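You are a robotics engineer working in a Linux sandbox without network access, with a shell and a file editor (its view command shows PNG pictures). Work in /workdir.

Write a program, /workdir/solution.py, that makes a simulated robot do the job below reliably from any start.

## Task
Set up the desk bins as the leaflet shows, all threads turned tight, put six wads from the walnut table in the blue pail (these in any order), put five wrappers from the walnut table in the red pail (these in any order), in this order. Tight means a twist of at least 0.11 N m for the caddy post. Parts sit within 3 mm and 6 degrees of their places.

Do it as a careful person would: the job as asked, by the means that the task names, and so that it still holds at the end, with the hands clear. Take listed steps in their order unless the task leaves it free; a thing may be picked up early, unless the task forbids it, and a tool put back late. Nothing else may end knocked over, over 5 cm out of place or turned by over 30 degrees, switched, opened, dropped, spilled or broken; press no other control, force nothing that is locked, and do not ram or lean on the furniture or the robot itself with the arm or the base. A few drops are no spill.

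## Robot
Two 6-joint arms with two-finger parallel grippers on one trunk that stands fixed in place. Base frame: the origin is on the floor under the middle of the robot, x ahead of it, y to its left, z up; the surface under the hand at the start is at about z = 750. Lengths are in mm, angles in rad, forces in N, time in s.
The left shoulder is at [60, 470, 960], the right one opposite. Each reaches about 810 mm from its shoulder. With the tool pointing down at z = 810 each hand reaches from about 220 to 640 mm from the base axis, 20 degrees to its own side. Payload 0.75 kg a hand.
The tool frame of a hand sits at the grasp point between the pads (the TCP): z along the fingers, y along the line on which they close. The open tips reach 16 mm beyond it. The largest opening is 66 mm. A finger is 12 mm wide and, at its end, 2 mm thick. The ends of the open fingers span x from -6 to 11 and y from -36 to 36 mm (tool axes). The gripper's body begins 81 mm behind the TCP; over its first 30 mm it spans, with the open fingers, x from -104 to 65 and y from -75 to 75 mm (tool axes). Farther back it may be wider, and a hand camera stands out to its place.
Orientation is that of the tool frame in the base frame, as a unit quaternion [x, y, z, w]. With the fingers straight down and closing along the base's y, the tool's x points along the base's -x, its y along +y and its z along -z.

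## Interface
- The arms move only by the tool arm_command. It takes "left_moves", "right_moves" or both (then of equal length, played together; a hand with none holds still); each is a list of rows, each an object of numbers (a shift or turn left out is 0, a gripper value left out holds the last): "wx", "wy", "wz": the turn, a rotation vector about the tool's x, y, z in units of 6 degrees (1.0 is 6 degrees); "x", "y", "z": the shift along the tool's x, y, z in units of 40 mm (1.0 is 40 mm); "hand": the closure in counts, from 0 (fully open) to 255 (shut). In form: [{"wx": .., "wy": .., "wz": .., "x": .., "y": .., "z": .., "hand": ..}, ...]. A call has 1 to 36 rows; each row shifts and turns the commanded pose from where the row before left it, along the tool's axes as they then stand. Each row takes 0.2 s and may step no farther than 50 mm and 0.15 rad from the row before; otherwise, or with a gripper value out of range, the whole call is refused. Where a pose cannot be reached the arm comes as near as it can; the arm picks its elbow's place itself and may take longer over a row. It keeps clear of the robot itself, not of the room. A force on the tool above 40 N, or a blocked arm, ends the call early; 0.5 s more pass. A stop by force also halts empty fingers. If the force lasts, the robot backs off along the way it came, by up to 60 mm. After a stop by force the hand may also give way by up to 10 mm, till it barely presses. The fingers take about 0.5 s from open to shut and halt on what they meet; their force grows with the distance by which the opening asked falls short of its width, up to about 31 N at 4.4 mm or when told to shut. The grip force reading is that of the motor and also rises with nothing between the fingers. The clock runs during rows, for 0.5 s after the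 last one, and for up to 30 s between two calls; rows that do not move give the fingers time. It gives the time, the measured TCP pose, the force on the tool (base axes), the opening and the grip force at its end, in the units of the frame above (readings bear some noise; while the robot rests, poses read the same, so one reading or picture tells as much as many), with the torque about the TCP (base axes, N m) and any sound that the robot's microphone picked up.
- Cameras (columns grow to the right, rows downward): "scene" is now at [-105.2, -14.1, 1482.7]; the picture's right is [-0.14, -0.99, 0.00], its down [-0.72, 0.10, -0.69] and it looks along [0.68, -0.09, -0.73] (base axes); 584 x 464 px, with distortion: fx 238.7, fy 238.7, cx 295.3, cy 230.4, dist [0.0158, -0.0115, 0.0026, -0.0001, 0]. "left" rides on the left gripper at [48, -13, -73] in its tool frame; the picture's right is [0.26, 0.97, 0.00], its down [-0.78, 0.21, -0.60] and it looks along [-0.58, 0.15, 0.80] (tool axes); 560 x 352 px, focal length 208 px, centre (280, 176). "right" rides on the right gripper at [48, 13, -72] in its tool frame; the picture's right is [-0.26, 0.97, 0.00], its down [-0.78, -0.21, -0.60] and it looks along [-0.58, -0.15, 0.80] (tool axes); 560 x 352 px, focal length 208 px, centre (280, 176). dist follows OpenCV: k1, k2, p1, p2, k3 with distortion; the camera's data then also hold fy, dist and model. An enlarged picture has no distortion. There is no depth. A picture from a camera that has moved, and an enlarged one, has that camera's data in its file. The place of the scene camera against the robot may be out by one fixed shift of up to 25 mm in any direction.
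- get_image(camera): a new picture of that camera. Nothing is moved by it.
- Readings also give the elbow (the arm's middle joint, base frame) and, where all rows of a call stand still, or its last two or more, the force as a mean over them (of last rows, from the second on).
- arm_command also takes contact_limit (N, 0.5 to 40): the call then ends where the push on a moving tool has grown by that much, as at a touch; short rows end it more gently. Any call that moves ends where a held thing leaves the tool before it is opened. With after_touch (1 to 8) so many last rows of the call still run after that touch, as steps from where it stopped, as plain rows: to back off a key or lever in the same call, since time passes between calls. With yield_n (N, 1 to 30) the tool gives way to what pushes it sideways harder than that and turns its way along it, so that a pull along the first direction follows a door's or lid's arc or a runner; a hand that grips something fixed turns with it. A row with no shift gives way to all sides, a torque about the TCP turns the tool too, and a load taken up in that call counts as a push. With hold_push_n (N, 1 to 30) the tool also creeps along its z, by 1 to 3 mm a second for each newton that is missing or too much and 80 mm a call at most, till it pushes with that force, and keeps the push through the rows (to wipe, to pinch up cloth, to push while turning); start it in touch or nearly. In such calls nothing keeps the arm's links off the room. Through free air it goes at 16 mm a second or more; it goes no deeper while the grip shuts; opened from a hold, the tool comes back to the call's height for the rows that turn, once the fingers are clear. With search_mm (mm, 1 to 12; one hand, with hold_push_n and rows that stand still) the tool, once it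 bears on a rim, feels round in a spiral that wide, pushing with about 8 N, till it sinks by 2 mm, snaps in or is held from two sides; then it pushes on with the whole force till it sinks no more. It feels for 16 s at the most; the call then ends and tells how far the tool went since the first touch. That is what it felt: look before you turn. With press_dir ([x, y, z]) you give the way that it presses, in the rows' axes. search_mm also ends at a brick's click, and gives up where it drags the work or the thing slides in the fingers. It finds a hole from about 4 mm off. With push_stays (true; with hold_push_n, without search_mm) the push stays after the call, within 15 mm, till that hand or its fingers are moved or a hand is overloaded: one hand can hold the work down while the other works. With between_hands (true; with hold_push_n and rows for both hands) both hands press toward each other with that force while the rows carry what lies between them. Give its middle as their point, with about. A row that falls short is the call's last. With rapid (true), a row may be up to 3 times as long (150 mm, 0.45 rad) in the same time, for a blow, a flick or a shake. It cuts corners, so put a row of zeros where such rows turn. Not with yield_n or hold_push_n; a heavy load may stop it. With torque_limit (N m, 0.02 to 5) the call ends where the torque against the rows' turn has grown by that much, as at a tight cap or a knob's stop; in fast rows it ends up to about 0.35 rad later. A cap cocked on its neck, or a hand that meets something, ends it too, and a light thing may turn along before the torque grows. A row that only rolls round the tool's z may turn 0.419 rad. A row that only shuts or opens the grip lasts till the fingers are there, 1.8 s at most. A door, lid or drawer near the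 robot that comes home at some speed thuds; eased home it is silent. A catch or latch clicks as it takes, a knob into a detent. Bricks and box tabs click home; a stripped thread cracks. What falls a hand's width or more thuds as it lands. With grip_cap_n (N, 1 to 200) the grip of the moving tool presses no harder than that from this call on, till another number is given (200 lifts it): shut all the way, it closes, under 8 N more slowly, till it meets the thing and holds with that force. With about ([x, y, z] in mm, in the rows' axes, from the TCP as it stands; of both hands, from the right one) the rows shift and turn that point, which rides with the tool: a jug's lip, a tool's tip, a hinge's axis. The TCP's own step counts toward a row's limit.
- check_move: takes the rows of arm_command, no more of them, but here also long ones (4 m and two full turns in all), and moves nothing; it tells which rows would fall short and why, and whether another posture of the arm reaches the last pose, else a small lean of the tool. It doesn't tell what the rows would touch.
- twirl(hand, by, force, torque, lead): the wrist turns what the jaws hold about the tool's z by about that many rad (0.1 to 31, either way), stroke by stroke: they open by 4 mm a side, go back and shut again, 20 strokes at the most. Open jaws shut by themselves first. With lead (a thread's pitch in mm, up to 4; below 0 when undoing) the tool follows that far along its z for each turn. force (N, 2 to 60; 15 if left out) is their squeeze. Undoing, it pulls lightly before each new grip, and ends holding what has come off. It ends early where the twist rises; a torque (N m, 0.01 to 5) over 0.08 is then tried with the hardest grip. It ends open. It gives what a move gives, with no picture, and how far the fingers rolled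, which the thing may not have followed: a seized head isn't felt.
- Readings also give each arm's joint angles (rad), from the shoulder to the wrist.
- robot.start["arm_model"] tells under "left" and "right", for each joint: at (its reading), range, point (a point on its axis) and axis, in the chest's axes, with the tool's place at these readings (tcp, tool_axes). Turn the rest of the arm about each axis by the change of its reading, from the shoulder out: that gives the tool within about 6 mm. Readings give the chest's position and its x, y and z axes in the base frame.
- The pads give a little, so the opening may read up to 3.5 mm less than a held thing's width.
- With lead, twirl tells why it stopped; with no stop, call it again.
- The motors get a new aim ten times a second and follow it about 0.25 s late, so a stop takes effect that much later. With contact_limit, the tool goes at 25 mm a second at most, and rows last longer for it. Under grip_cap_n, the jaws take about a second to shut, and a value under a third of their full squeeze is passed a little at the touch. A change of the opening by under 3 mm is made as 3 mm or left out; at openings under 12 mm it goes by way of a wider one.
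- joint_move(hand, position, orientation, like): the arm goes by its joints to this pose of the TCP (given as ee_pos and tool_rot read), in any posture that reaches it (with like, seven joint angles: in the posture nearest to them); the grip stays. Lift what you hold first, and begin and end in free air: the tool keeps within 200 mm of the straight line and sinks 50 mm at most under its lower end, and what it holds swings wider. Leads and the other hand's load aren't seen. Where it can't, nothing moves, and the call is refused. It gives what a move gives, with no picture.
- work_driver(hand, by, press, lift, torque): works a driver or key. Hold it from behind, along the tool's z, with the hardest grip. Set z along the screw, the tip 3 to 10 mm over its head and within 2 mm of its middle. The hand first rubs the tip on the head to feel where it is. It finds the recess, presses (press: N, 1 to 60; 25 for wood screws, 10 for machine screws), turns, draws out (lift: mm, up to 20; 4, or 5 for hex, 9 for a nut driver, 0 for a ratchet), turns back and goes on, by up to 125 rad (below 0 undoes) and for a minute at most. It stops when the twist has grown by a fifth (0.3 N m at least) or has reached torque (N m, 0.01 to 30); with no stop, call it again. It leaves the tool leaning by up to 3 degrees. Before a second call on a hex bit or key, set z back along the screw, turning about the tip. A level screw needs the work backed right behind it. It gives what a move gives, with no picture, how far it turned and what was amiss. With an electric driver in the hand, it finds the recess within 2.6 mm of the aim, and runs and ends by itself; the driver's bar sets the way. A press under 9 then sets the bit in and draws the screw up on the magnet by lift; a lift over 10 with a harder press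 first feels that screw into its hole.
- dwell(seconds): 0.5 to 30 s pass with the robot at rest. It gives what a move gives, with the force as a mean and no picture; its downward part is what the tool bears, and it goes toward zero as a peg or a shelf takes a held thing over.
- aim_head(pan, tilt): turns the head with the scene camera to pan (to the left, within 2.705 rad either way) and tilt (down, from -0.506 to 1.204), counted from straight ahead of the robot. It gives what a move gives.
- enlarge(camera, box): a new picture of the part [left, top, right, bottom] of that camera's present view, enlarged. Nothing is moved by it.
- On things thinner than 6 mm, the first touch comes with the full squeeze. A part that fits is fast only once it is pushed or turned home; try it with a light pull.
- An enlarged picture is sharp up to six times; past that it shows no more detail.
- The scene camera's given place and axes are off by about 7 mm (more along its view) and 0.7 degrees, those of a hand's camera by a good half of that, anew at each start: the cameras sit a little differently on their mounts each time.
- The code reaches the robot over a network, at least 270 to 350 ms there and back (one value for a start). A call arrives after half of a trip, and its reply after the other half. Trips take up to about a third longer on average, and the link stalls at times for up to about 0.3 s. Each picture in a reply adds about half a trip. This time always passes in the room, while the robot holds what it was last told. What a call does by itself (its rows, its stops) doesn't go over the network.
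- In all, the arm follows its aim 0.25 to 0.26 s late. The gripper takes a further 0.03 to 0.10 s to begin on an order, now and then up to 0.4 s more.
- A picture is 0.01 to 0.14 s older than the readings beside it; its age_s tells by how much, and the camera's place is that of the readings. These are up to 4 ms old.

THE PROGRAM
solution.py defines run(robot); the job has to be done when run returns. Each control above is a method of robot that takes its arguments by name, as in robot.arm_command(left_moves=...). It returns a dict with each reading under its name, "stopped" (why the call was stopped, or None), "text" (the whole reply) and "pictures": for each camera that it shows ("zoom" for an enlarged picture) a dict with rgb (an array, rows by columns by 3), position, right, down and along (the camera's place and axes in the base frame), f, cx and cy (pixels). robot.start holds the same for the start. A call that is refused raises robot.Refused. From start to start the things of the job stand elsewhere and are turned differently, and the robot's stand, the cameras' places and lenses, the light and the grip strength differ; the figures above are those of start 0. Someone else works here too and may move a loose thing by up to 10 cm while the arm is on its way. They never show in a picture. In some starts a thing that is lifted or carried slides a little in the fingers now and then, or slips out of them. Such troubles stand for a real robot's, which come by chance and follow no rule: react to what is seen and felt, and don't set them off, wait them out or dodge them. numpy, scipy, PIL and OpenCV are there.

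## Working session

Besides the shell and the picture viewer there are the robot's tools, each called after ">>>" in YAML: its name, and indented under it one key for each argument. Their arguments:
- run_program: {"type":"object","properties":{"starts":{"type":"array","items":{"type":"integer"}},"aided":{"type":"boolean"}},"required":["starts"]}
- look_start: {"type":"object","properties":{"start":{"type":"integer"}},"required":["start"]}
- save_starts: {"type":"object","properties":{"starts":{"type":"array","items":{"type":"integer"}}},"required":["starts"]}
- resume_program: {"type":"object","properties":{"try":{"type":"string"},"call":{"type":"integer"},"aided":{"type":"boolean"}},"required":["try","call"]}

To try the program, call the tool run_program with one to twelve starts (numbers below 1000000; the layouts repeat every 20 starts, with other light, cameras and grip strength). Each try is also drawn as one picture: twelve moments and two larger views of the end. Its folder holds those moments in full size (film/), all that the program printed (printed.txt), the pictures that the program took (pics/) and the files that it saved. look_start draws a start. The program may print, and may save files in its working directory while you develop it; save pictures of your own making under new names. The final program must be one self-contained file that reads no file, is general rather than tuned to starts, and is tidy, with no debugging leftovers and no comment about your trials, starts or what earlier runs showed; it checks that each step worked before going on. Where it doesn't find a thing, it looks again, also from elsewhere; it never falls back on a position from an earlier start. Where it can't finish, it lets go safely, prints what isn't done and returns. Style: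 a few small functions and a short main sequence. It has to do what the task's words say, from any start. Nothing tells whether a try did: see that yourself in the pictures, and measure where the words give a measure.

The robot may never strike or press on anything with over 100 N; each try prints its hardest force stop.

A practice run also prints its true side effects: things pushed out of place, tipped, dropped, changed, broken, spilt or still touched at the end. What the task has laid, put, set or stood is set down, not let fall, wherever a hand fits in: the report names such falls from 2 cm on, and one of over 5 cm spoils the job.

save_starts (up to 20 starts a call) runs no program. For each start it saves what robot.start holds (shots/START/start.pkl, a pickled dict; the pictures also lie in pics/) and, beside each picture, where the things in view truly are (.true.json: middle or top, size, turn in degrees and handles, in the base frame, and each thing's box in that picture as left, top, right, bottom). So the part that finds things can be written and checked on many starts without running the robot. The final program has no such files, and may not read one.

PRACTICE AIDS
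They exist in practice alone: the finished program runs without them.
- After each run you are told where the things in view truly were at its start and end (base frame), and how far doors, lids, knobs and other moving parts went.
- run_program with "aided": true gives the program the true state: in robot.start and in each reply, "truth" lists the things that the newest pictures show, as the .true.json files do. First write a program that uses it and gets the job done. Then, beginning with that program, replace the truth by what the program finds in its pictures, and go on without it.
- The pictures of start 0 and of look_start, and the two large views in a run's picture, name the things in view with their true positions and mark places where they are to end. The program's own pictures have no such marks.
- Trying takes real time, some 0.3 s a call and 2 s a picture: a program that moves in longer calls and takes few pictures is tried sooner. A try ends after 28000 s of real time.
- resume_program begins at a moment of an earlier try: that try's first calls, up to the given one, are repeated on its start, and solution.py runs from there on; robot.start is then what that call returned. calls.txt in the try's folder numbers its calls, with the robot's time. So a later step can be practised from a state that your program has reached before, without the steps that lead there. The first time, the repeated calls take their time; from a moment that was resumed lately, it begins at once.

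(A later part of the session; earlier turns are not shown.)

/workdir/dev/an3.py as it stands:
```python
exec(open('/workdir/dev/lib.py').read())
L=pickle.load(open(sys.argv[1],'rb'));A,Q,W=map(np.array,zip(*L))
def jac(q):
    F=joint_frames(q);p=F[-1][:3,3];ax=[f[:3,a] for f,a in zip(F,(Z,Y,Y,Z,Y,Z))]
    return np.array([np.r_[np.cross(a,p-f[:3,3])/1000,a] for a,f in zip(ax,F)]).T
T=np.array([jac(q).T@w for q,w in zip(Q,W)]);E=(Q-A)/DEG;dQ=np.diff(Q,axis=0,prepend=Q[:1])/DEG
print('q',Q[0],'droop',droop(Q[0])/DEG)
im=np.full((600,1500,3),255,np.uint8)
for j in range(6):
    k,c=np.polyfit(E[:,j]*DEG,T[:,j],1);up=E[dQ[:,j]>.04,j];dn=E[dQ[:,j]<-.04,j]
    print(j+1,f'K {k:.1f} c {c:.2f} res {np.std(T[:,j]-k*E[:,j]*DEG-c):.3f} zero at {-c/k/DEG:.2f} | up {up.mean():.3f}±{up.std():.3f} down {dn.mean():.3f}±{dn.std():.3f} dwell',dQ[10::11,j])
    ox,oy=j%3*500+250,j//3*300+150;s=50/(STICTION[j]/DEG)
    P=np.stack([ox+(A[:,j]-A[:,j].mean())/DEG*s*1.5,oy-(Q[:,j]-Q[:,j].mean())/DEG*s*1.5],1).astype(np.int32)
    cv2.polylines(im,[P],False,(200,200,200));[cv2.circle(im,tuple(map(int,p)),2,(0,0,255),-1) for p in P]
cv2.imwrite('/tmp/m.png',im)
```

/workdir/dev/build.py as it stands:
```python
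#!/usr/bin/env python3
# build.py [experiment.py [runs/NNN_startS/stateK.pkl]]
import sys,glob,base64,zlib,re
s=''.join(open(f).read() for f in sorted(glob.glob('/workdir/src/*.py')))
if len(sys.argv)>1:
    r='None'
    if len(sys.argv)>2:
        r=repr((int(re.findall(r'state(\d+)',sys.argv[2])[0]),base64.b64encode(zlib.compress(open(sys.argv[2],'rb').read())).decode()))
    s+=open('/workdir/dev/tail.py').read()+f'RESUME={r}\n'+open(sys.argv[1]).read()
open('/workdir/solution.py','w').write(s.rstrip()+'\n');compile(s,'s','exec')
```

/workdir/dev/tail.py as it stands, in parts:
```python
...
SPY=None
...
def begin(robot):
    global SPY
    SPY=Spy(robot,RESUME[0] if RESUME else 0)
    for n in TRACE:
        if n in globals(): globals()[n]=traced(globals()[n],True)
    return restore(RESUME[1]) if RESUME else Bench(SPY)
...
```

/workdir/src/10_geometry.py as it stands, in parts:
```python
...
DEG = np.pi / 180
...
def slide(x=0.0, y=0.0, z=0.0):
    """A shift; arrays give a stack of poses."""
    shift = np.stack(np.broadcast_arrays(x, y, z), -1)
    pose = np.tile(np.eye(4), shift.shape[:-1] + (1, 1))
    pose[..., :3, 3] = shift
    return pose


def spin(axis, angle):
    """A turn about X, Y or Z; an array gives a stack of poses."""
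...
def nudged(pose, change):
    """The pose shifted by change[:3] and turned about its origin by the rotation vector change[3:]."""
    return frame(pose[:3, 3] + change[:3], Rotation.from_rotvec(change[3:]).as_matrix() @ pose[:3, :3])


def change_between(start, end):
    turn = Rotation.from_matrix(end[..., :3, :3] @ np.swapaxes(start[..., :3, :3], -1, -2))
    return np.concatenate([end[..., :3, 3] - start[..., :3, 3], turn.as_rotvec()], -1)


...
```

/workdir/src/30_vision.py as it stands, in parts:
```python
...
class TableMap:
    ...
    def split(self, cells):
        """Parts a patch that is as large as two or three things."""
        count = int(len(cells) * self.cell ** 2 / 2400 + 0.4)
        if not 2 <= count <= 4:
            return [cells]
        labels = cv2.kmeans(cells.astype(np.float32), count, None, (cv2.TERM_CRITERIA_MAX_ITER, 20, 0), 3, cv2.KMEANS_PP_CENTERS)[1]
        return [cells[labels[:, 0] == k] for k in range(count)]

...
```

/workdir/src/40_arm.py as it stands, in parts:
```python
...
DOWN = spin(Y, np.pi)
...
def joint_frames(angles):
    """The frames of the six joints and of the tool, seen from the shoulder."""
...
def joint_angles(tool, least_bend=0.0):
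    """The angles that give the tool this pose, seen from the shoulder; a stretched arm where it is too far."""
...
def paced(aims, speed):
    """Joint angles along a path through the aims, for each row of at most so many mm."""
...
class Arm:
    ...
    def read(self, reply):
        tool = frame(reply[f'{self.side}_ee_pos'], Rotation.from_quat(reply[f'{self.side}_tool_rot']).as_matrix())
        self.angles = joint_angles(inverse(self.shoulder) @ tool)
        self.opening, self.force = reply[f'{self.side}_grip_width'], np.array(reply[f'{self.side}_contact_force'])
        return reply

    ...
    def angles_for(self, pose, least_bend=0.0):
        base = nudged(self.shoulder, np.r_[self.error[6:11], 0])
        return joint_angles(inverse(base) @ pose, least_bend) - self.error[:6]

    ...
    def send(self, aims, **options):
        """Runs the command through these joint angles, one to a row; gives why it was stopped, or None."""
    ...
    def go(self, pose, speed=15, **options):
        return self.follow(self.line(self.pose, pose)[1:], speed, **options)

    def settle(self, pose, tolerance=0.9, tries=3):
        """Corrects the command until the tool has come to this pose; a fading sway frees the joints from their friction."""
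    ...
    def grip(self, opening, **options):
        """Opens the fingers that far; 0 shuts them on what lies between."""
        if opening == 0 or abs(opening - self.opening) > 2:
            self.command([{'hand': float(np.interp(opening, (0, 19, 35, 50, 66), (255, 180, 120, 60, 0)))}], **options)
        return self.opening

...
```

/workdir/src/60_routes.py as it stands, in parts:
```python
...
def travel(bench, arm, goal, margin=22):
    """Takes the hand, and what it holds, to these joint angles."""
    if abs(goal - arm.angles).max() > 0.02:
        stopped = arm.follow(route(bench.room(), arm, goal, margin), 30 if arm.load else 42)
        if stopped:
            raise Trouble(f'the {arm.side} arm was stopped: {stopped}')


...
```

>>> resume_program:
  try: "023_start0"
  call: 198

```text
start 0: the program ran to its end; ended at 569 s after 82 calls; force stops 0; side effects: none; picture: runs/026_start0/film.png
truly, at the start (base frame, mm): bin caddy middle [580.0, -99.0, 765.0], turned -88.0 degrees; blue pail middle [664.0, 139.0, 810.0], turned 90.0 degrees; blue sign middle [516.0, -536.0, 779.0], turned -112.0 degrees; red pail middle [629.0, -343.0, 810.0], turned 171.0 degrees; red sign middle [484.0, -523.0, 779.0], turned -112.0 degrees; caddy post middle [549.0, -549.0, 834.0], turned 68.0 degrees; carrying knob middle [599.0, 267.0, 767.0], turned -85.0 degrees; yellow pail ring middle [749.0, 300.0, 758.0], turned -24.0 degrees; green pail ring middle [684.0, -509.0, 758.0], turned 98.0 degrees; wad middle [388.0, -365.0, 763.0], turned -69.0 degrees; wad middle [368.0, 16.0, 763.0], turned -30.0 degrees; wad middle [478.0, -347.0, 763.0], turned -31.0 degrees; wad middle [297.0, -339.0, 762.0], turned -31.0 degrees; wad middle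 [430.0, 150.0, 761.0], turned -76.0 degrees; wad middle [348.0, 145.0, 762.0], turned 12.0 degrees; wrapper middle [702.0, -218.0, 760.0], turned 90.0 degrees
truly, at the end (base frame, mm): bin caddy middle [337.0, 74.0, 765.0], turned -92.0 degrees; blue pail middle [664.0, 139.0, 810.0], turned 90.0 degrees; red pail middle [629.0, -343.0, 810.0], turned 171.0 degrees; caddy post middle [549.0, -549.0, 834.0], turned 68.0 degrees; carrying knob middle [599.0, 267.0, 767.0], turned -85.0 degrees; yellow pail ring middle [749.0, 300.0, 758.0], turned -24.0 degrees; green pail ring middle [684.0, -509.0, 758.0], turned 98.0 degrees; wad middle [326.0, 341.0, 762.0], turned 12.0 degrees; blue pail top [664.0, 139.0, 754.0], turned 90.0 degrees; wad middle [331.0, 276.0, 763.0], turned 59.0 degrees; wad middle [392.0, 320.0, 761.0], turned 58.0 degrees; wad middle [297.0, -339.0, 762.0], turned -31.0 degrees; wad middle [388.0, -365.0, 763.0], turned -69.0 degrees; wrapper middle [412.0, -437.0, 759.0], turned -63.0 degrees; wrapper middle [478.0, 241.0, 760.0], turned -140.0 degrees; wrapper middle [515.0, 379.0, 760.0], turned 160.0 degrees
.864, -0.021, -0.007]
right_contact_force: [-1.4, -4.1, -0.6]
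right_mean force: [-2.58, -4.5, 0.28]
right_wrist_torque: [-0.05, 0.07, 0.03]
right_grip_width: 66.0
right_grasp_force: 0.1
right_joint angles: [1.037, 0.843, 0.0, 0.908, -0.03, 1.422, -0.014]
right_elbow: [194.0, -243.0, 1114.9]
chest position: [0.1, 0.2, 960.0]
chest axes: [[1.0, 0.0, 0.0], [0.0, 1.0, 0.0], [0.0, 0.0, 1.0]]
head pan, tilt: [-0.002, 0.85]
```

```bash
cd /workdir && rm -f /tmp/m.png; python3 dev/an3.py runs/026_start0/fr.pkl
```

```text
q [ 1.03  1.03  0.69 -0.04  1.42 -0.01] droop [0.   1.16 0.35 0.   0.   0.  ]
1 K 7.8 c -0.00 res 0.261 zero at 0.00 | up -0.036±0.098 down 0.111±0.086 dwell [ 0.02  0.05 -0.03  0.02 -0.01 -0.02  0.07]
2 K 18.1 c -0.26 res 0.671 zero at 0.84 | up 1.151±0.631 down 1.583±0.757 dwell [-0.23  0.02  0.04 -0.01 -0.02 -0.1   0.13]
3 K 88.9 c -0.83 res 1.131 zero at 0.54 | up 0.393±0.303 down 0.514±0.323 dwell [ 0.15 -0.27  0.03 -0.04  0.06 -0.07 -0.2 ]
4 K 8.2 c 0.01 res 0.093 zero at -0.05 | up -0.046±0.132 down 0.028±0.121 dwell [-0.01 -0.05  0.06 -0.06 -0.   -0.06 -0.06]
5 K 30.9 c -0.21 res 0.961 zero at 0.38 | up 0.095±0.230 down -0.109±0.255 dwell [-0.18  0.15  0.03 -0.05 -0.04  0.07 -0.02]
6 K -0.0 c -0.00 res 0.023 zero at -1.53 | up -0.029±0.119 down 0.064±0.151 dwell [ 0.13  0.05 -0.04  0.03 -0.   -0.02 -0.02]
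```

View /tmp/m.png

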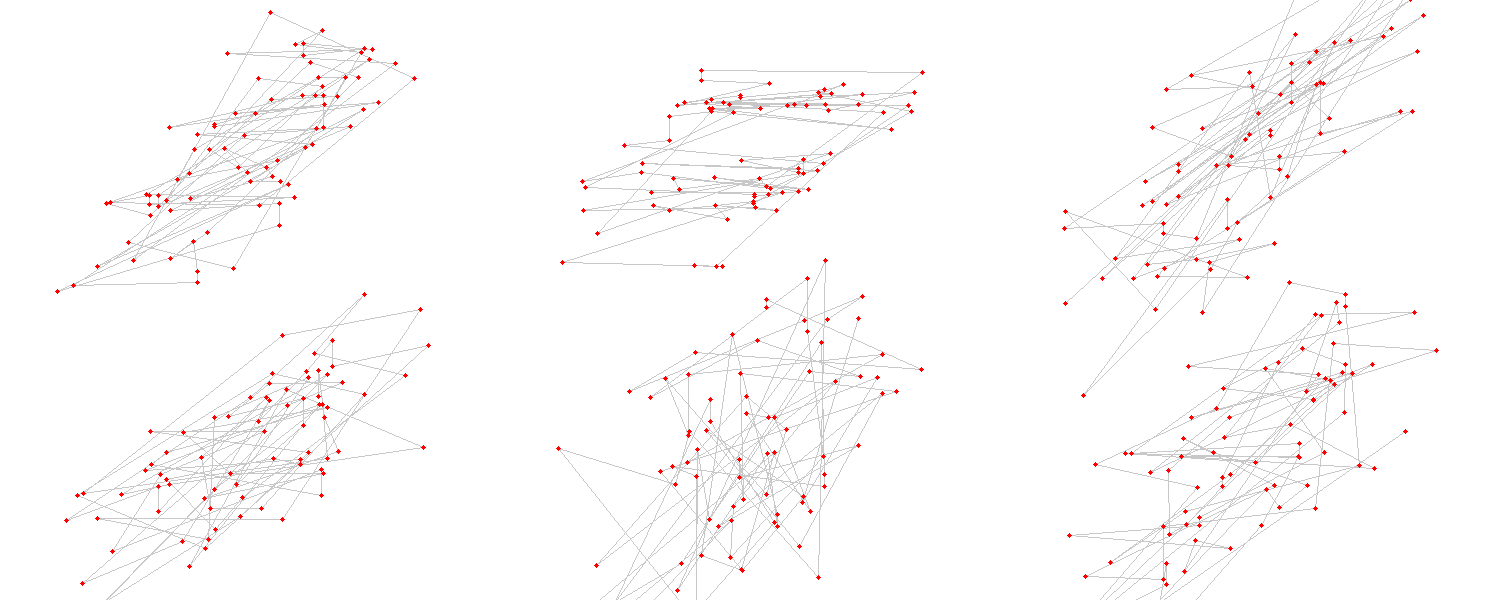

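```bash
cd /workdir && cat > dev/x3.py <<'E'
def run(robot):
  b=begin(robot);A=b.right;L=[];A.grip(0)
  for P in ((470,-120),(290,-210)):
    T=slide(*P,766)@spin(Z,1.)@DOWN
    travel(b,A,A.angles_for(slide(z=25)@T));A.go(slide(z=4)@T);A.settle(slide(z=4)@T);a0=joint_frames(A.aim)[-1]
    rad=np.r_[np.cos(A.angles[0]),np.sin(A.angles[0]),0];tan=np.cross([0,0,1],rad);L.append([])
    for dz,dr,dt in ((0,0,0),(-8,0,0),(-12,0,0),(-16,0,0),(-20,0,0),(-24,0,0),(-24,0,4),(-24,0,8),(-24,0,0),(-24,0,-8),(-24,0,0),(-24,-4,0),(-24,-8,0),(-24,-12,0),(-24,-6,0),(-24,0,0),(-16,0,0),(-8,0,0),(0,0,0)):
        aim=joint_angles(slide(*(dr*rad+dt*tan+[0,0,dz]))@a0)
        s=A.send(np.vstack([paced(np.array([A.aim,aim]),4),aim,aim,aim,aim]));r=SPY.last
        d=change_between(T,A.pose);F=np.array(r['right_mean force'])
        L[-1].append((A.aim.copy(),A.angles.copy(),np.r_[F,r['right_wrist_torque']]))
        print(dz,dr,dt,'pos',np.array([d[:3]@rad,d[:3]@tan,d[2],d[3:]@tan/DEG,d[3:]@rad/DEG]),'F',np.array([F@rad,F@tan,F[2]]),s or '')
        if s: break
    A.go(slide(z=30)@T)
  pickle.dump(L,open('fr.pkl','wb'))
E
python3 dev/build.py dev/x3.py runs/023_start0/state198.pkl
```

```text
(no output)
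```

>>> resume_program:
  try: "023_start0"
  call: 198

```text
start 0: the program crashed; ended at 487 s after 33 calls; force stops 1, the hardest at 48 N; side effects: none; picture: runs/027_start0/film.png
truly, at the start (base frame, mm): bin caddy middle [580.0, -99.0, 765.0], turned -88.0 degrees; blue pail middle [664.0, 139.0, 810.0], turned 90.0 degrees; blue sign middle [516.0, -536.0, 779.0], turned -112.0 degrees; red pail middle [629.0, -343.0, 810.0], turned 171.0 degrees; red sign middle [484.0, -523.0, 779.0], turned -112.0 degrees; caddy post middle [549.0, -549.0, 834.0], turned 68.0 degrees; carrying knob middle [599.0, 267.0, 767.0], turned -85.0 degrees; yellow pail ring middle [749.0, 300.0, 758.0], turned -24.0 degrees; green pail ring middle [684.0, -509.0, 758.0], turned 98.0 degrees; wad middle [388.0, -365.0, 763.0], turned -69.0 degrees; wad middle [368.0, 16.0, 763.0], turned -30.0 degrees; wad middle [478.0, -347.0, 763.0], turned -31.0 degrees; wad middle [297.0, -339.0, 762.0], turned -31.0 degrees; wad middle [430.0, 150.0, 761.0], turned -76.0 degrees; wad middle [348.0, 145.0, 762.0], turned 12.0 degrees; wrapper middle [702.0, -218.0, 760.0], turned 90.0 degrees
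truly, at the end (base frame, mm): bin caddy middle [342.0, 73.0, 765.0], turned -92.0 degrees; blue pail middle [664.0, 139.0, 810.0], turned 90.0 degrees; red pail middle [629.0, -343.0, 810.0], turned 171.0 degrees; red sign middle [484.0, -523.0, 779.0], turned -112.0 degrees; caddy post middle [549.0, -549.0, 834.0], turned 68.0 degrees; carrying knob middle [599.0, 267.0, 767.0], turned -85.0 degrees; yellow pail ring middle [749.0, 300.0, 758.0], turned -24.0 degrees; green pail ring middle [684.0, -509.0, 758.0], turned 98.0 degrees; wad middle [326.0, 341.0, 762.0], turned 12.0 degrees; wad middle [331.0, 276.0, 763.0], turned 59.0 degrees; wad middle [392.0, 320.0, 761.0], turned 58.0 degrees; wad middle [297.0, -339.0, 762.0], turned -31.0 degrees; wad middle [388.0, -365.0, 763.0], turned -69.0 degrees; wrapper middle [412.0, -437.0, 759.0], turned -63.0 degrees; wrapper middle [478.0, 241.0, 760.0], turned -140.0 degrees; wrapper middle [515.0, 379.0, 760.0], turned 160.0 degrees
0 0 0 pos [ 0.1  0.4  4.5 -0.1  0.1] F [1.  0.1 1.4] 
-8 0 0 pos [ 0.2  0.3 -1.1 -0.2  0. ] F [ 0.5  0.5 10.1] 
-12 0 0 pos [ 0.3  0.2 -1.1 -0.2  0. ] F [-3.7  0.  16. ] 
-16 0 0 pos [ 0.4  0.1 -1.1 -0.2  0. ] F [-10.5   0.2  19.2] 
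-20 0 0 pos [ 0.5  0.1 -1.1 -0.3  0.1] F [-15.3   0.4  24.7] 
-24 0 0 pos [ 0.6  0.1 -1.3 -0.3  0. ] F [-16.7   0.3  30.9] 
-24 0 4 pos [ 0.6  0.1 -1.2 -0.4 -0. ] F [-20.2  -0.3  30.8] 
-24 0 8 pos [ 0.6  0.1 -1.2 -0.4 -0.1] F [-18.7  -1.2  31.4] 
-24 0 0 pos [ 0.6  0.1 -1.2 -0.4 -0.1] F [-17.1   0.5  31. ] 
-24 0 -8 pos [ 0.5 -0.  -1.2 -0.4  0.1] F [-14.6   2.1  31.4] 
-24 0 0 pos [ 0.5 -0.  -1.1 -0.4  0.1] F [-15.6   0.2  31.9] 
-24 -4 0 pos [ 0.2  0.1 -1.  -1.   0.1] F [-8.7  0.4 28.1] 
-24 -8 0 pos [-0.2  0.1 -0.8 -1.9  0.1] F [-1.   0.2 23.4] 
-24 -12 0 pos [-0.4  0.1 -0.6 -2.6  0. ] F [ 3.9  0.4 20.3] 
-24 -6 0 pos [-0.   0.1 -0.9 -1.8  0. ] F [-10.8   0.5  22.5] 
-24 0 0 pos [ 0.5  0.  -1.1 -0.6  0. ] F [-22.6   0.8  29.2] 
-16 0 0 pos [ 0.4  0.1 -1.1 -0.3  0. ] F [-14.6   0.2  20. ] 
-8 0 0 pos [ 0.2  0.3 -1.  -0.3  0. ] F [-5.3  0.4  8.4] 
0 0 0 pos [-1.5  0.3 -1.1  0.3  0.1] F [-0.4  0.   1. ] 
0 0 0 pos [0.1 0.5 4.5 0.1 0. ] F [ 0.5 -0.2  1.9] 
-8 0 0 pos [ 0.5  0.4  0.1  0.1 -0.1] F [-4.  -0.4 19. ] 
-12 0 0 pos [ 0.6  0.3  0.1 -0.2 -0.1] F [-10.3  -0.1  37. ] 
Traceback (most recent call last):
  File "solution.py", line 1471, in run
    d=change_between(T,A.pose);F=np.array(r['right_mean force'])
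                                          ~^^^^^^^^^^^^^^^^^^^^
KeyError: 'right_mean force'
```

```bash
cd /workdir && cat > dev/an4.py <<'E'
exec(open('/workdir/dev/lib.py').read())
rows=[l.replace('[',' ').replace(']',' ').split() for l in open('runs/027_start0/printed.txt') if ' pos ' in l]
R=np.array([[float(x) for x in r if x not in('pos','F')] for r in rows])
def jac(q):
    F=joint_frames(q);p=F[-1][:3,3];ax=[f[:3,a] for f,a in zip(F,(Z,Y,Y,Z,Y,Z))]
    return np.array([np.r_[np.cross(a,p-f[:3,3])/1000,a] for a,f in zip(ax,F)]).T
for r,D in ((539,R[1:18]),(347,R[20:])):
    T=slide(r,0,766-960)@DOWN;E=[];U=[]
    for dz,dr,dt,pr,pt,pz,wt,wr,fr,ft,fz in D:
        q=joint_angles(nudged(T,np.r_[pr,pt,pz,wr*DEG,wt*DEG,0]));a=joint_angles(slide(dr,dt,dz+4.5)@T);F=np.array([fr,ft,fz])
        E.append(q-a);U.append(jac(q).T@np.r_[F,np.cross([0,0,-.016],F)])
    E,U=np.array(E),np.array(U)
    for j in (0,1,2,3,4):
        k,c=np.polyfit(E[:,j],U[:,j],1);print(r,j+1,f'K {k:.1f} c {c:.2f} res {np.std(U[:,j]-k*E[:,j]-c):.2f} range {np.ptp(U[:,j]):.2f}')
E
python3 dev/an4.py
```

```text
539 1 K 61.4 c 0.20 res 0.10 range 1.78
539 2 K 252.4 c -3.34 res 1.32 range 10.51
539 3 K 240.6 c -3.26 res 1.01 range 7.06
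539 4 K 47.0 c 0.05 res 0.10 range 0.64
539 5 K 134.5 c 0.53 res 0.94 range 5.84
347 1 K -374.4 c 0.67 res 0.00 range 0.11
347 2 K 368.0 c -2.60 res 0.00 range 4.94
347 3 K -58.2 c -1.64 res 0.00 range 0.22
347 4 K -757.6 c -2.33 res 0.00 range 0.04
347 5 K 303.0 c -3.35 res 0.00 range 1.33
```

```bash
cd /workdir && ls -la . src dev && wc -l src/* && cat src/10_geometry.py src/20_shapes.py
```

```text
.:
total 112
drwxr-xr-x  8 agent agent  4096 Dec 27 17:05 .
drwxr-xr-x 22 root  root   4096 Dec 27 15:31 ..
drwxr-xr-x  2 agent agent  4096 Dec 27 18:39 dev
drwxr-xr-x  2 agent agent  4096 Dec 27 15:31 pics
drwxr-xr-x 50 agent agent  4096 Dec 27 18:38 runs
drwxr-xr-x 22 agent agent  4096 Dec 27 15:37 shots
-rw-r--r--  1 agent agent 81209 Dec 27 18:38 solution.py
drwxr-xr-x  2 agent agent  4096 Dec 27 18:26 src
drwxr-xr-x  3 agent agent  4096 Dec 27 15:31 start0
-rw-r--r--  1 agent agent     0 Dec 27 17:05 trace.txt

dev:
total 35780
drwxr-xr-x 2 agent agent     4096 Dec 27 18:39 .
drwxr-xr-x 8 agent agent     4096 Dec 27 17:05 ..
-rw-r--r-- 1 agent agent     2349 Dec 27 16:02 an1.py
-rw-r--r-- 1 agent agent     1811 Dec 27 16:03 an2.py
-rw-r--r-- 1 agent agent     1053 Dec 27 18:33 an3.py
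-rw-r--r-- 1 agent agent      927 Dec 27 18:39 an4.py
-rw-r--r-- 1 agent agent     4339 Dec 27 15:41 base.py
-rwxr-xr-x 1 agent agent      539 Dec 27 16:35 build.py
-rw-r--r-- 1 agent agent   412786 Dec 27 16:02 cal_005_start13.pkl
-rw-r--r-- 1 agent agent   413271 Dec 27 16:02 cal_005_start9.pkl
-rw-r--r-- 1 agent agent     2066 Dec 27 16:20 cams009.pkl
-rw-r--r-- 1 agent agent     2842 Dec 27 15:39 e1.py
-rw-r--r-- 1 agent agent     1976 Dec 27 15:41 e2.py
-rw-r--r-- 1 agent agent     2227 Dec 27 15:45 e3.py
-rw-r--r-- 1 agent agent      724 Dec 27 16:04 e4.py
-rw-r--r-- 1 agent agent      981 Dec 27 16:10 e5.py
-rw-r--r-- 1 agent agent      759 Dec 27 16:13 e6.py
-rw-r--r-- 1 agent agent     4497 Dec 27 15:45 fitcaddy.py
-rw-r--r-- 1 agent agent     3143 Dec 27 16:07 fitfinger.py
-rw-r--r-- 1 agent agent     1159 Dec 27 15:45 kin.py
-rw-r--r-- 1 agent agent    46180 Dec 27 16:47 layouts.pkl
-rw-r--r-- 1 agent agent     1362 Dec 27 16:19 lib.py
-rw-r--r-- 1 agent agent       77 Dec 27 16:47 m1.py
-rw-r--r-- 1 agent agent      730 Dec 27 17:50 m2.py
-rw-r--r-- 1 agent agent      697 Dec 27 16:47 mklay.py
-rw-r--r-- 1 agent agent     1262 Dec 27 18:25 mksight.py
-rw-r--r-- 1 agent agent     2219 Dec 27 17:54 mock.py
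-rw-r--r-- 1 agent agent     1044 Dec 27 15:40 mont.py
-rwxr-xr-x 1 agent agent     1286 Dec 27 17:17 pic.py
-rw-r--r-- 1 agent agent    47915 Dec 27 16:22 sight005.pkl
-rw-r--r-- 1 agent agent 35523454 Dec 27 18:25 sight023.pkl
-rw-r--r-- 1 agent agent     1258 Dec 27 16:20 t1.py
-rw-r--r-- 1 agent agent      798 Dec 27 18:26 t10.py
-rw-r--r-- 1 agent agent     4177 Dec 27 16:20 t2.py
-rw-r--r-- 1 agent agent     2122 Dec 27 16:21 t3.py
-rw-r--r-- 1 agent agent     1381 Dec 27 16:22 t4.py
-rw-r--r-- 1 agent agent     1347 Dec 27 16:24 t5.py
-rw-r--r-- 1 agent agent     1614 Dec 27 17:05 t6.py
-rw-r--r-- 1 agent agent      829 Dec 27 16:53 t7.py
-rw-r--r-- 1 agent agent     1584 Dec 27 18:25 t8.py
-rw-r--r-- 1 agent agent      862 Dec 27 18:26 t9.py
-rw-r--r-- 1 agent agent     5441 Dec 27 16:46 tail.py
-rwxr-xr-x 1 agent agent      352 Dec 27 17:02 tr.sh
-rw-r--r-- 1 agent agent     3005 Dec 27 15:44 vt.py
-rw-r--r-- 1 agent agent      429 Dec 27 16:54 x1.py
-rw-r--r-- 1 agent agent     1162 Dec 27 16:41 x2.py
-rw-r--r-- 1 agent agent     1075 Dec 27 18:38 x3.py

src:
total 96
drwxr-xr-x 2 agent agent  4096 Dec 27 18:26 .
drwxr-xr-x 8 agent agent  4096 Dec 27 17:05 ..
-rw-r--r-- 1 agent agent  2958 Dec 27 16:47 10_geometry.py
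-rw-r--r-- 1 agent agent  4785 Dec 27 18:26 20_shapes.py
-rw-r--r-- 1 agent agent 14974 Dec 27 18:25 30_vision.py
-rw-r--r-- 1 agent agent 13281 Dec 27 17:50 40_arm.py
-rw-r--r-- 1 agent agent  5957 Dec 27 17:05 50_bench.py
-rw-r--r-- 1 agent agent  7627 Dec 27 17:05 60_routes.py
-rw-r--r-- 1 agent agent 10893 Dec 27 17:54 70_handling.py
-rw-r--r-- 1 agent agent  4152 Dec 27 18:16 75_caddy.py
-rw-r--r-- 1 agent agent   525 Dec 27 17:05 80_steps.py
-rw-r--r-- 1 agent agent   892 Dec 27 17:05 90_main.py
  103 src/10_geometry.py
  114 src/20_shapes.py
  274 src/30_vision.py
  237 src/40_arm.py
  104 src/50_bench.py
  151 src/60_routes.py
  238 src/70_handling.py
   91 src/75_caddy.py
   21 src/80_steps.py
   28 src/90_main.py
 1361 total
"""Assembles the desk bins after their leaflet, then sorts the litter into them.

Lengths are in mm and angles in rad. Poses are 4x4 matrices in the base frame, with the table at
z = TABLE. The scene camera and both arms are first calibrated on the caddy, whose shape is known.
"""
import contextlib
import itertools
from dataclasses import dataclass, replace

import cv2
import numpy as np
from scipy.optimize import least_squares
from scipy.spatial.transform import Rotation

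TABLE = 750.0
DEG = np.pi / 180
X, Y, Z = 0, 1, 2
inverse = np.linalg.inv


class Trouble(Exception):
    """A step has not worked."""


# ---------------------------------------------------------------- geometry

def unit(vectors):
    return vectors / (np.linalg.norm(vectors, axis=-1, keepdims=True) + 1e-12)


def wrap(angle):
    return (angle + np.pi) % (2 * np.pi) - np.pi


def slide(x=0.0, y=0.0, z=0.0):
    """A shift; arrays give a stack of poses."""
    shift = np.stack(np.broadcast_arrays(x, y, z), -1)
    pose = np.tile(np.eye(4), shift.shape[:-1] + (1, 1))
    pose[..., :3, 3] = shift
    return pose


def spin(axis, angle):
    """A turn about X, Y or Z; an array gives a stack of poses."""
    i, j = (axis + 1) % 3, (axis + 2) % 3
    pose = np.tile(np.eye(4), np.shape(angle) + (1, 1))
    pose[..., i, i] = pose[..., j, j] = np.cos(angle)
    pose[..., j, i] = np.sin(angle)
    pose[..., i, j] = -np.sin(angle)
    return pose


def frame(origin, axes):
    pose = slide(*origin)
    pose[:3, :3] = Rotation.from_matrix(axes).as_matrix()
    return pose


def nudged(pose, change):
    """The pose shifted by change[:3] and turned about its origin by the rotation vector change[3:]."""
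    return frame(pose[:3, 3] + change[:3], Rotation.from_rotvec(change[3:]).as_matrix() @ pose[:3, :3])


def change_between(start, end):
    turn = Rotation.from_matrix(end[..., :3, :3] @ np.swapaxes(start[..., :3, :3], -1, -2))
    return np.concatenate([end[..., :3, 3] - start[..., :3, 3], turn.as_rotvec()], -1)


def apply(pose, points):
    return np.asarray(points, float) @ np.swapaxes(pose[..., :3, :3], -1, -2) + (
        pose[:3, 3] if pose.ndim == 2 else pose[..., None, :3, 3])


def on_table(x, y, yaw=0.0, lift=0.0):
    return slide(x, y, TABLE + lift) @ spin(Z, yaw)


def yaw_of(pose):
    return np.arctan2(pose[1, 0], pose[0, 0])


def tilt_of(pose):
    return np.arccos(np.clip(pose[2, 2], -1, 1))


def distance(a, b):
    return np.linalg.norm(a[..., :2, 3] - b[..., :2, 3], axis=-1)


def circle(radius, z, x=0.0, y=0.0, count=72):
    angle = np.linspace(0, 2 * np.pi, count, endpoint=False)
    return np.stack([x + radius * np.cos(angle), y + radius * np.sin(angle), np.full(count, z)], 1)


def lathe(*profile, x=0.0, y=0.0):
    return np.vstack([circle(radius, z, x, y) for radius, z in profile])


def block(*axes):
    """All points that take one value from each axis."""
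    return np.array(list(itertools.product(*axes)), float)


# ---------------------------------------------------------------- the parts of the kit

@dataclass(eq=False)
class Piece:
    """A convex piece of one colour, given by its corners.

    A flat piece with a window shows within that window, where no later piece hides it.
    The colour 'lit' stands for a grey top that is lighter than the wall below its edge.
    """
    colour: str
    corners: np.ndarray
    window: np.ndarray = None
    hole: bool = False

    def above(self, level):
        return np.maximum(self.corners, [-np.inf, -np.inf, level])


@dataclass(eq=False)
class Part:
    """Its frame lies in the middle of its foot, with z up and -y to its front.

    Tubes (x, y, middle radius, half thickness, bottom, top) are the room that a hand has to leave it.
    The lowest mm of it, up to sunk, may be hidden by what it stands in.
    """
    name: str
    pieces: list
    tubes: list
    radius: float
    height: float
    sunk: float = 0.0
    yaws: tuple = (0.0,)

    @property
    def colour(self):
        return self.pieces[0].colour

    @property
    def corners(self):
        return np.vstack([piece.corners for piece in self.pieces])


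WELL_X, WELL_Y, WELL_TOP, SLOT_Y, SLOT_TOP, PLATE = 80.0, 14.0, 30.0, -62.5, 21.5, 8.0


def with_lit_top(corners):
    return [Piece('grey', corners), Piece('lit', corners[corners[:, 2] == corners[:, 2].max()], window=corners)]


def caddy_pieces():
    pieces = with_lit_top(np.vstack([lathe((14.8, 0), (14.8, PLATE), x=x, y=y) for x in (-135, 135) for y in (-58.8, 58.8)]))
    for x in (-WELL_X, WELL_X):
        pieces += with_lit_top(block((x - 40, x + 40), (SLOT_Y - 6.5, SLOT_Y + 6.5), (PLATE, SLOT_TOP)))
    for colour, x in (('blue', -WELL_X), ('red', WELL_X)):
        pieces += with_lit_top(lathe((56.8, PLATE), (56.8, WELL_TOP), x=x, y=WELL_Y))
        pieces.append(Piece(colour, circle(30, PLATE + 0.4, x, WELL_Y), window=circle(51, WELL_TOP, x, WELL_Y)))
    return pieces


def caddy_tubes():
    tubes = [(x, y, 0, 42, 0, PLATE) for x in (-112, -56, 0, 56, 112) for y in (-36, 36)] + [(0, WELL_Y, 0, 5, 0, 30)]
    for x in (-WELL_X, WELL_X):
        tubes += [(x, WELL_Y, 54.5, 2.5, 0, 30)] + [(x + along, SLOT_Y, 0, 8, 0, 22) for along in (-33, -16, 0, 16, 33)]
    return tubes


def pail(colour):
    tubes = [(0, 0, 50.5, 2, 0, 45), (0, 0, 53.5, 2, 45, 85), (0, 0, 56.2, 1.8, 85, 120)]
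    return Part(f'{colour} pail', [Piece(colour, lathe((46, 0), (49, 2.7), (58, 120)))], tubes, 58, 120)


def ring(colour):
    pieces = [Piece(colour, lathe((62.8, 0), (62.8, 10.3), (61, 15.5))),
              Piece(colour, circle(52.4, 15), window=circle(58, 0), hole=True)]
    return Part(f'{colour} ring', pieces, [(0, 0, 57.7, 5.3, 0, 16)], 63, 16)


def sign(colour):
    return Part(f'{colour} sign', [Piece(colour, block((-34.8, 34.8), (-2, 2), (0, 41.8)))],
                [(x, 0, 0, 4, 0, 42) for x in np.linspace(-31, 31, 7)], 35, 42, 22, tuple(np.arange(-180, 0, 10) * DEG))


def scrap(name):
    """A piece of litter; its x is its long way."""
    length, width, height = (45, 36, 26) if name == 'wad' else (66, 40, 20)
    tubes = [(x * (length - width) / 2, 0, 0, width / 2, 0, height) for x in (-1, 1)]
    corners = block((-length / 2, length / 2), (-width / 2, width / 2), (0, height))
    return Part(name, [Piece('any', corners)], tubes, length / 2 + 3, height)


CADDY = Part('caddy', caddy_pieces(), caddy_tubes(), 165, 30, PLATE - 0.5)
POST = Part('post', [Piece('grey', lathe((11.2, 0), (11.2, 139))), Piece('grey', lathe((6, 139), (6, 151)))],
            [(0, 0, 0, 11.5, 0, 152)], 12, 152, 50)
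KNOB = Part('knob', [Piece('orange', lathe((20, 18), (20, 27), (19, 29.3), (14, 32), (4, 34))),
                     Piece('orange', lathe((14, 0), (14, 18)))], [(0, 0, 0, 14, 0, 18), (0, 0, 0, 20, 18, 34)], 20, 34)
BLUE_PAIL, RED_PAIL = pail('blue'), pail('red')
YELLOW_RING, GREEN_RING = ring('yellow'), ring('green')
BLUE_SIGN, RED_SIGN = sign('blue'), sign('red')
RACK = Part('rack', [Piece('any', block((-52, 52), (-52, 58), (0, 20)))],
            [(x, y, 0, 30, 0, 20) for x in (-24, 24) for y in (-24, 28)], 75, 20)
RACK_FLOOR = 8.0
SEATS = {POST: slide(0, WELL_Y, 16), KNOB: slide(0, WELL_Y, 155),
         BLUE_PAIL: slide(-WELL_X, WELL_Y, PLATE), RED_PAIL: slide(WELL_X, WELL_Y, PLATE),
         YELLOW_RING: slide(-WELL_X, WELL_Y, 116), GREEN_RING: slide(WELL_X, WELL_Y, 116),
         BLUE_SIGN: slide(-WELL_X, SLOT_Y, PLATE), RED_SIGN: slide(WELL_X, SLOT_Y, PLATE)}


def assembly(mounted):
    """The caddy and the parts on it as one shape."""
    pieces = [Piece(piece.colour, apply(SEATS[part], piece.corners)) for part in SEATS if part in mounted
               for piece in part.pieces if not piece.hole]
    return replace(CADDY, pieces=CADDY.pieces + pieces)
```

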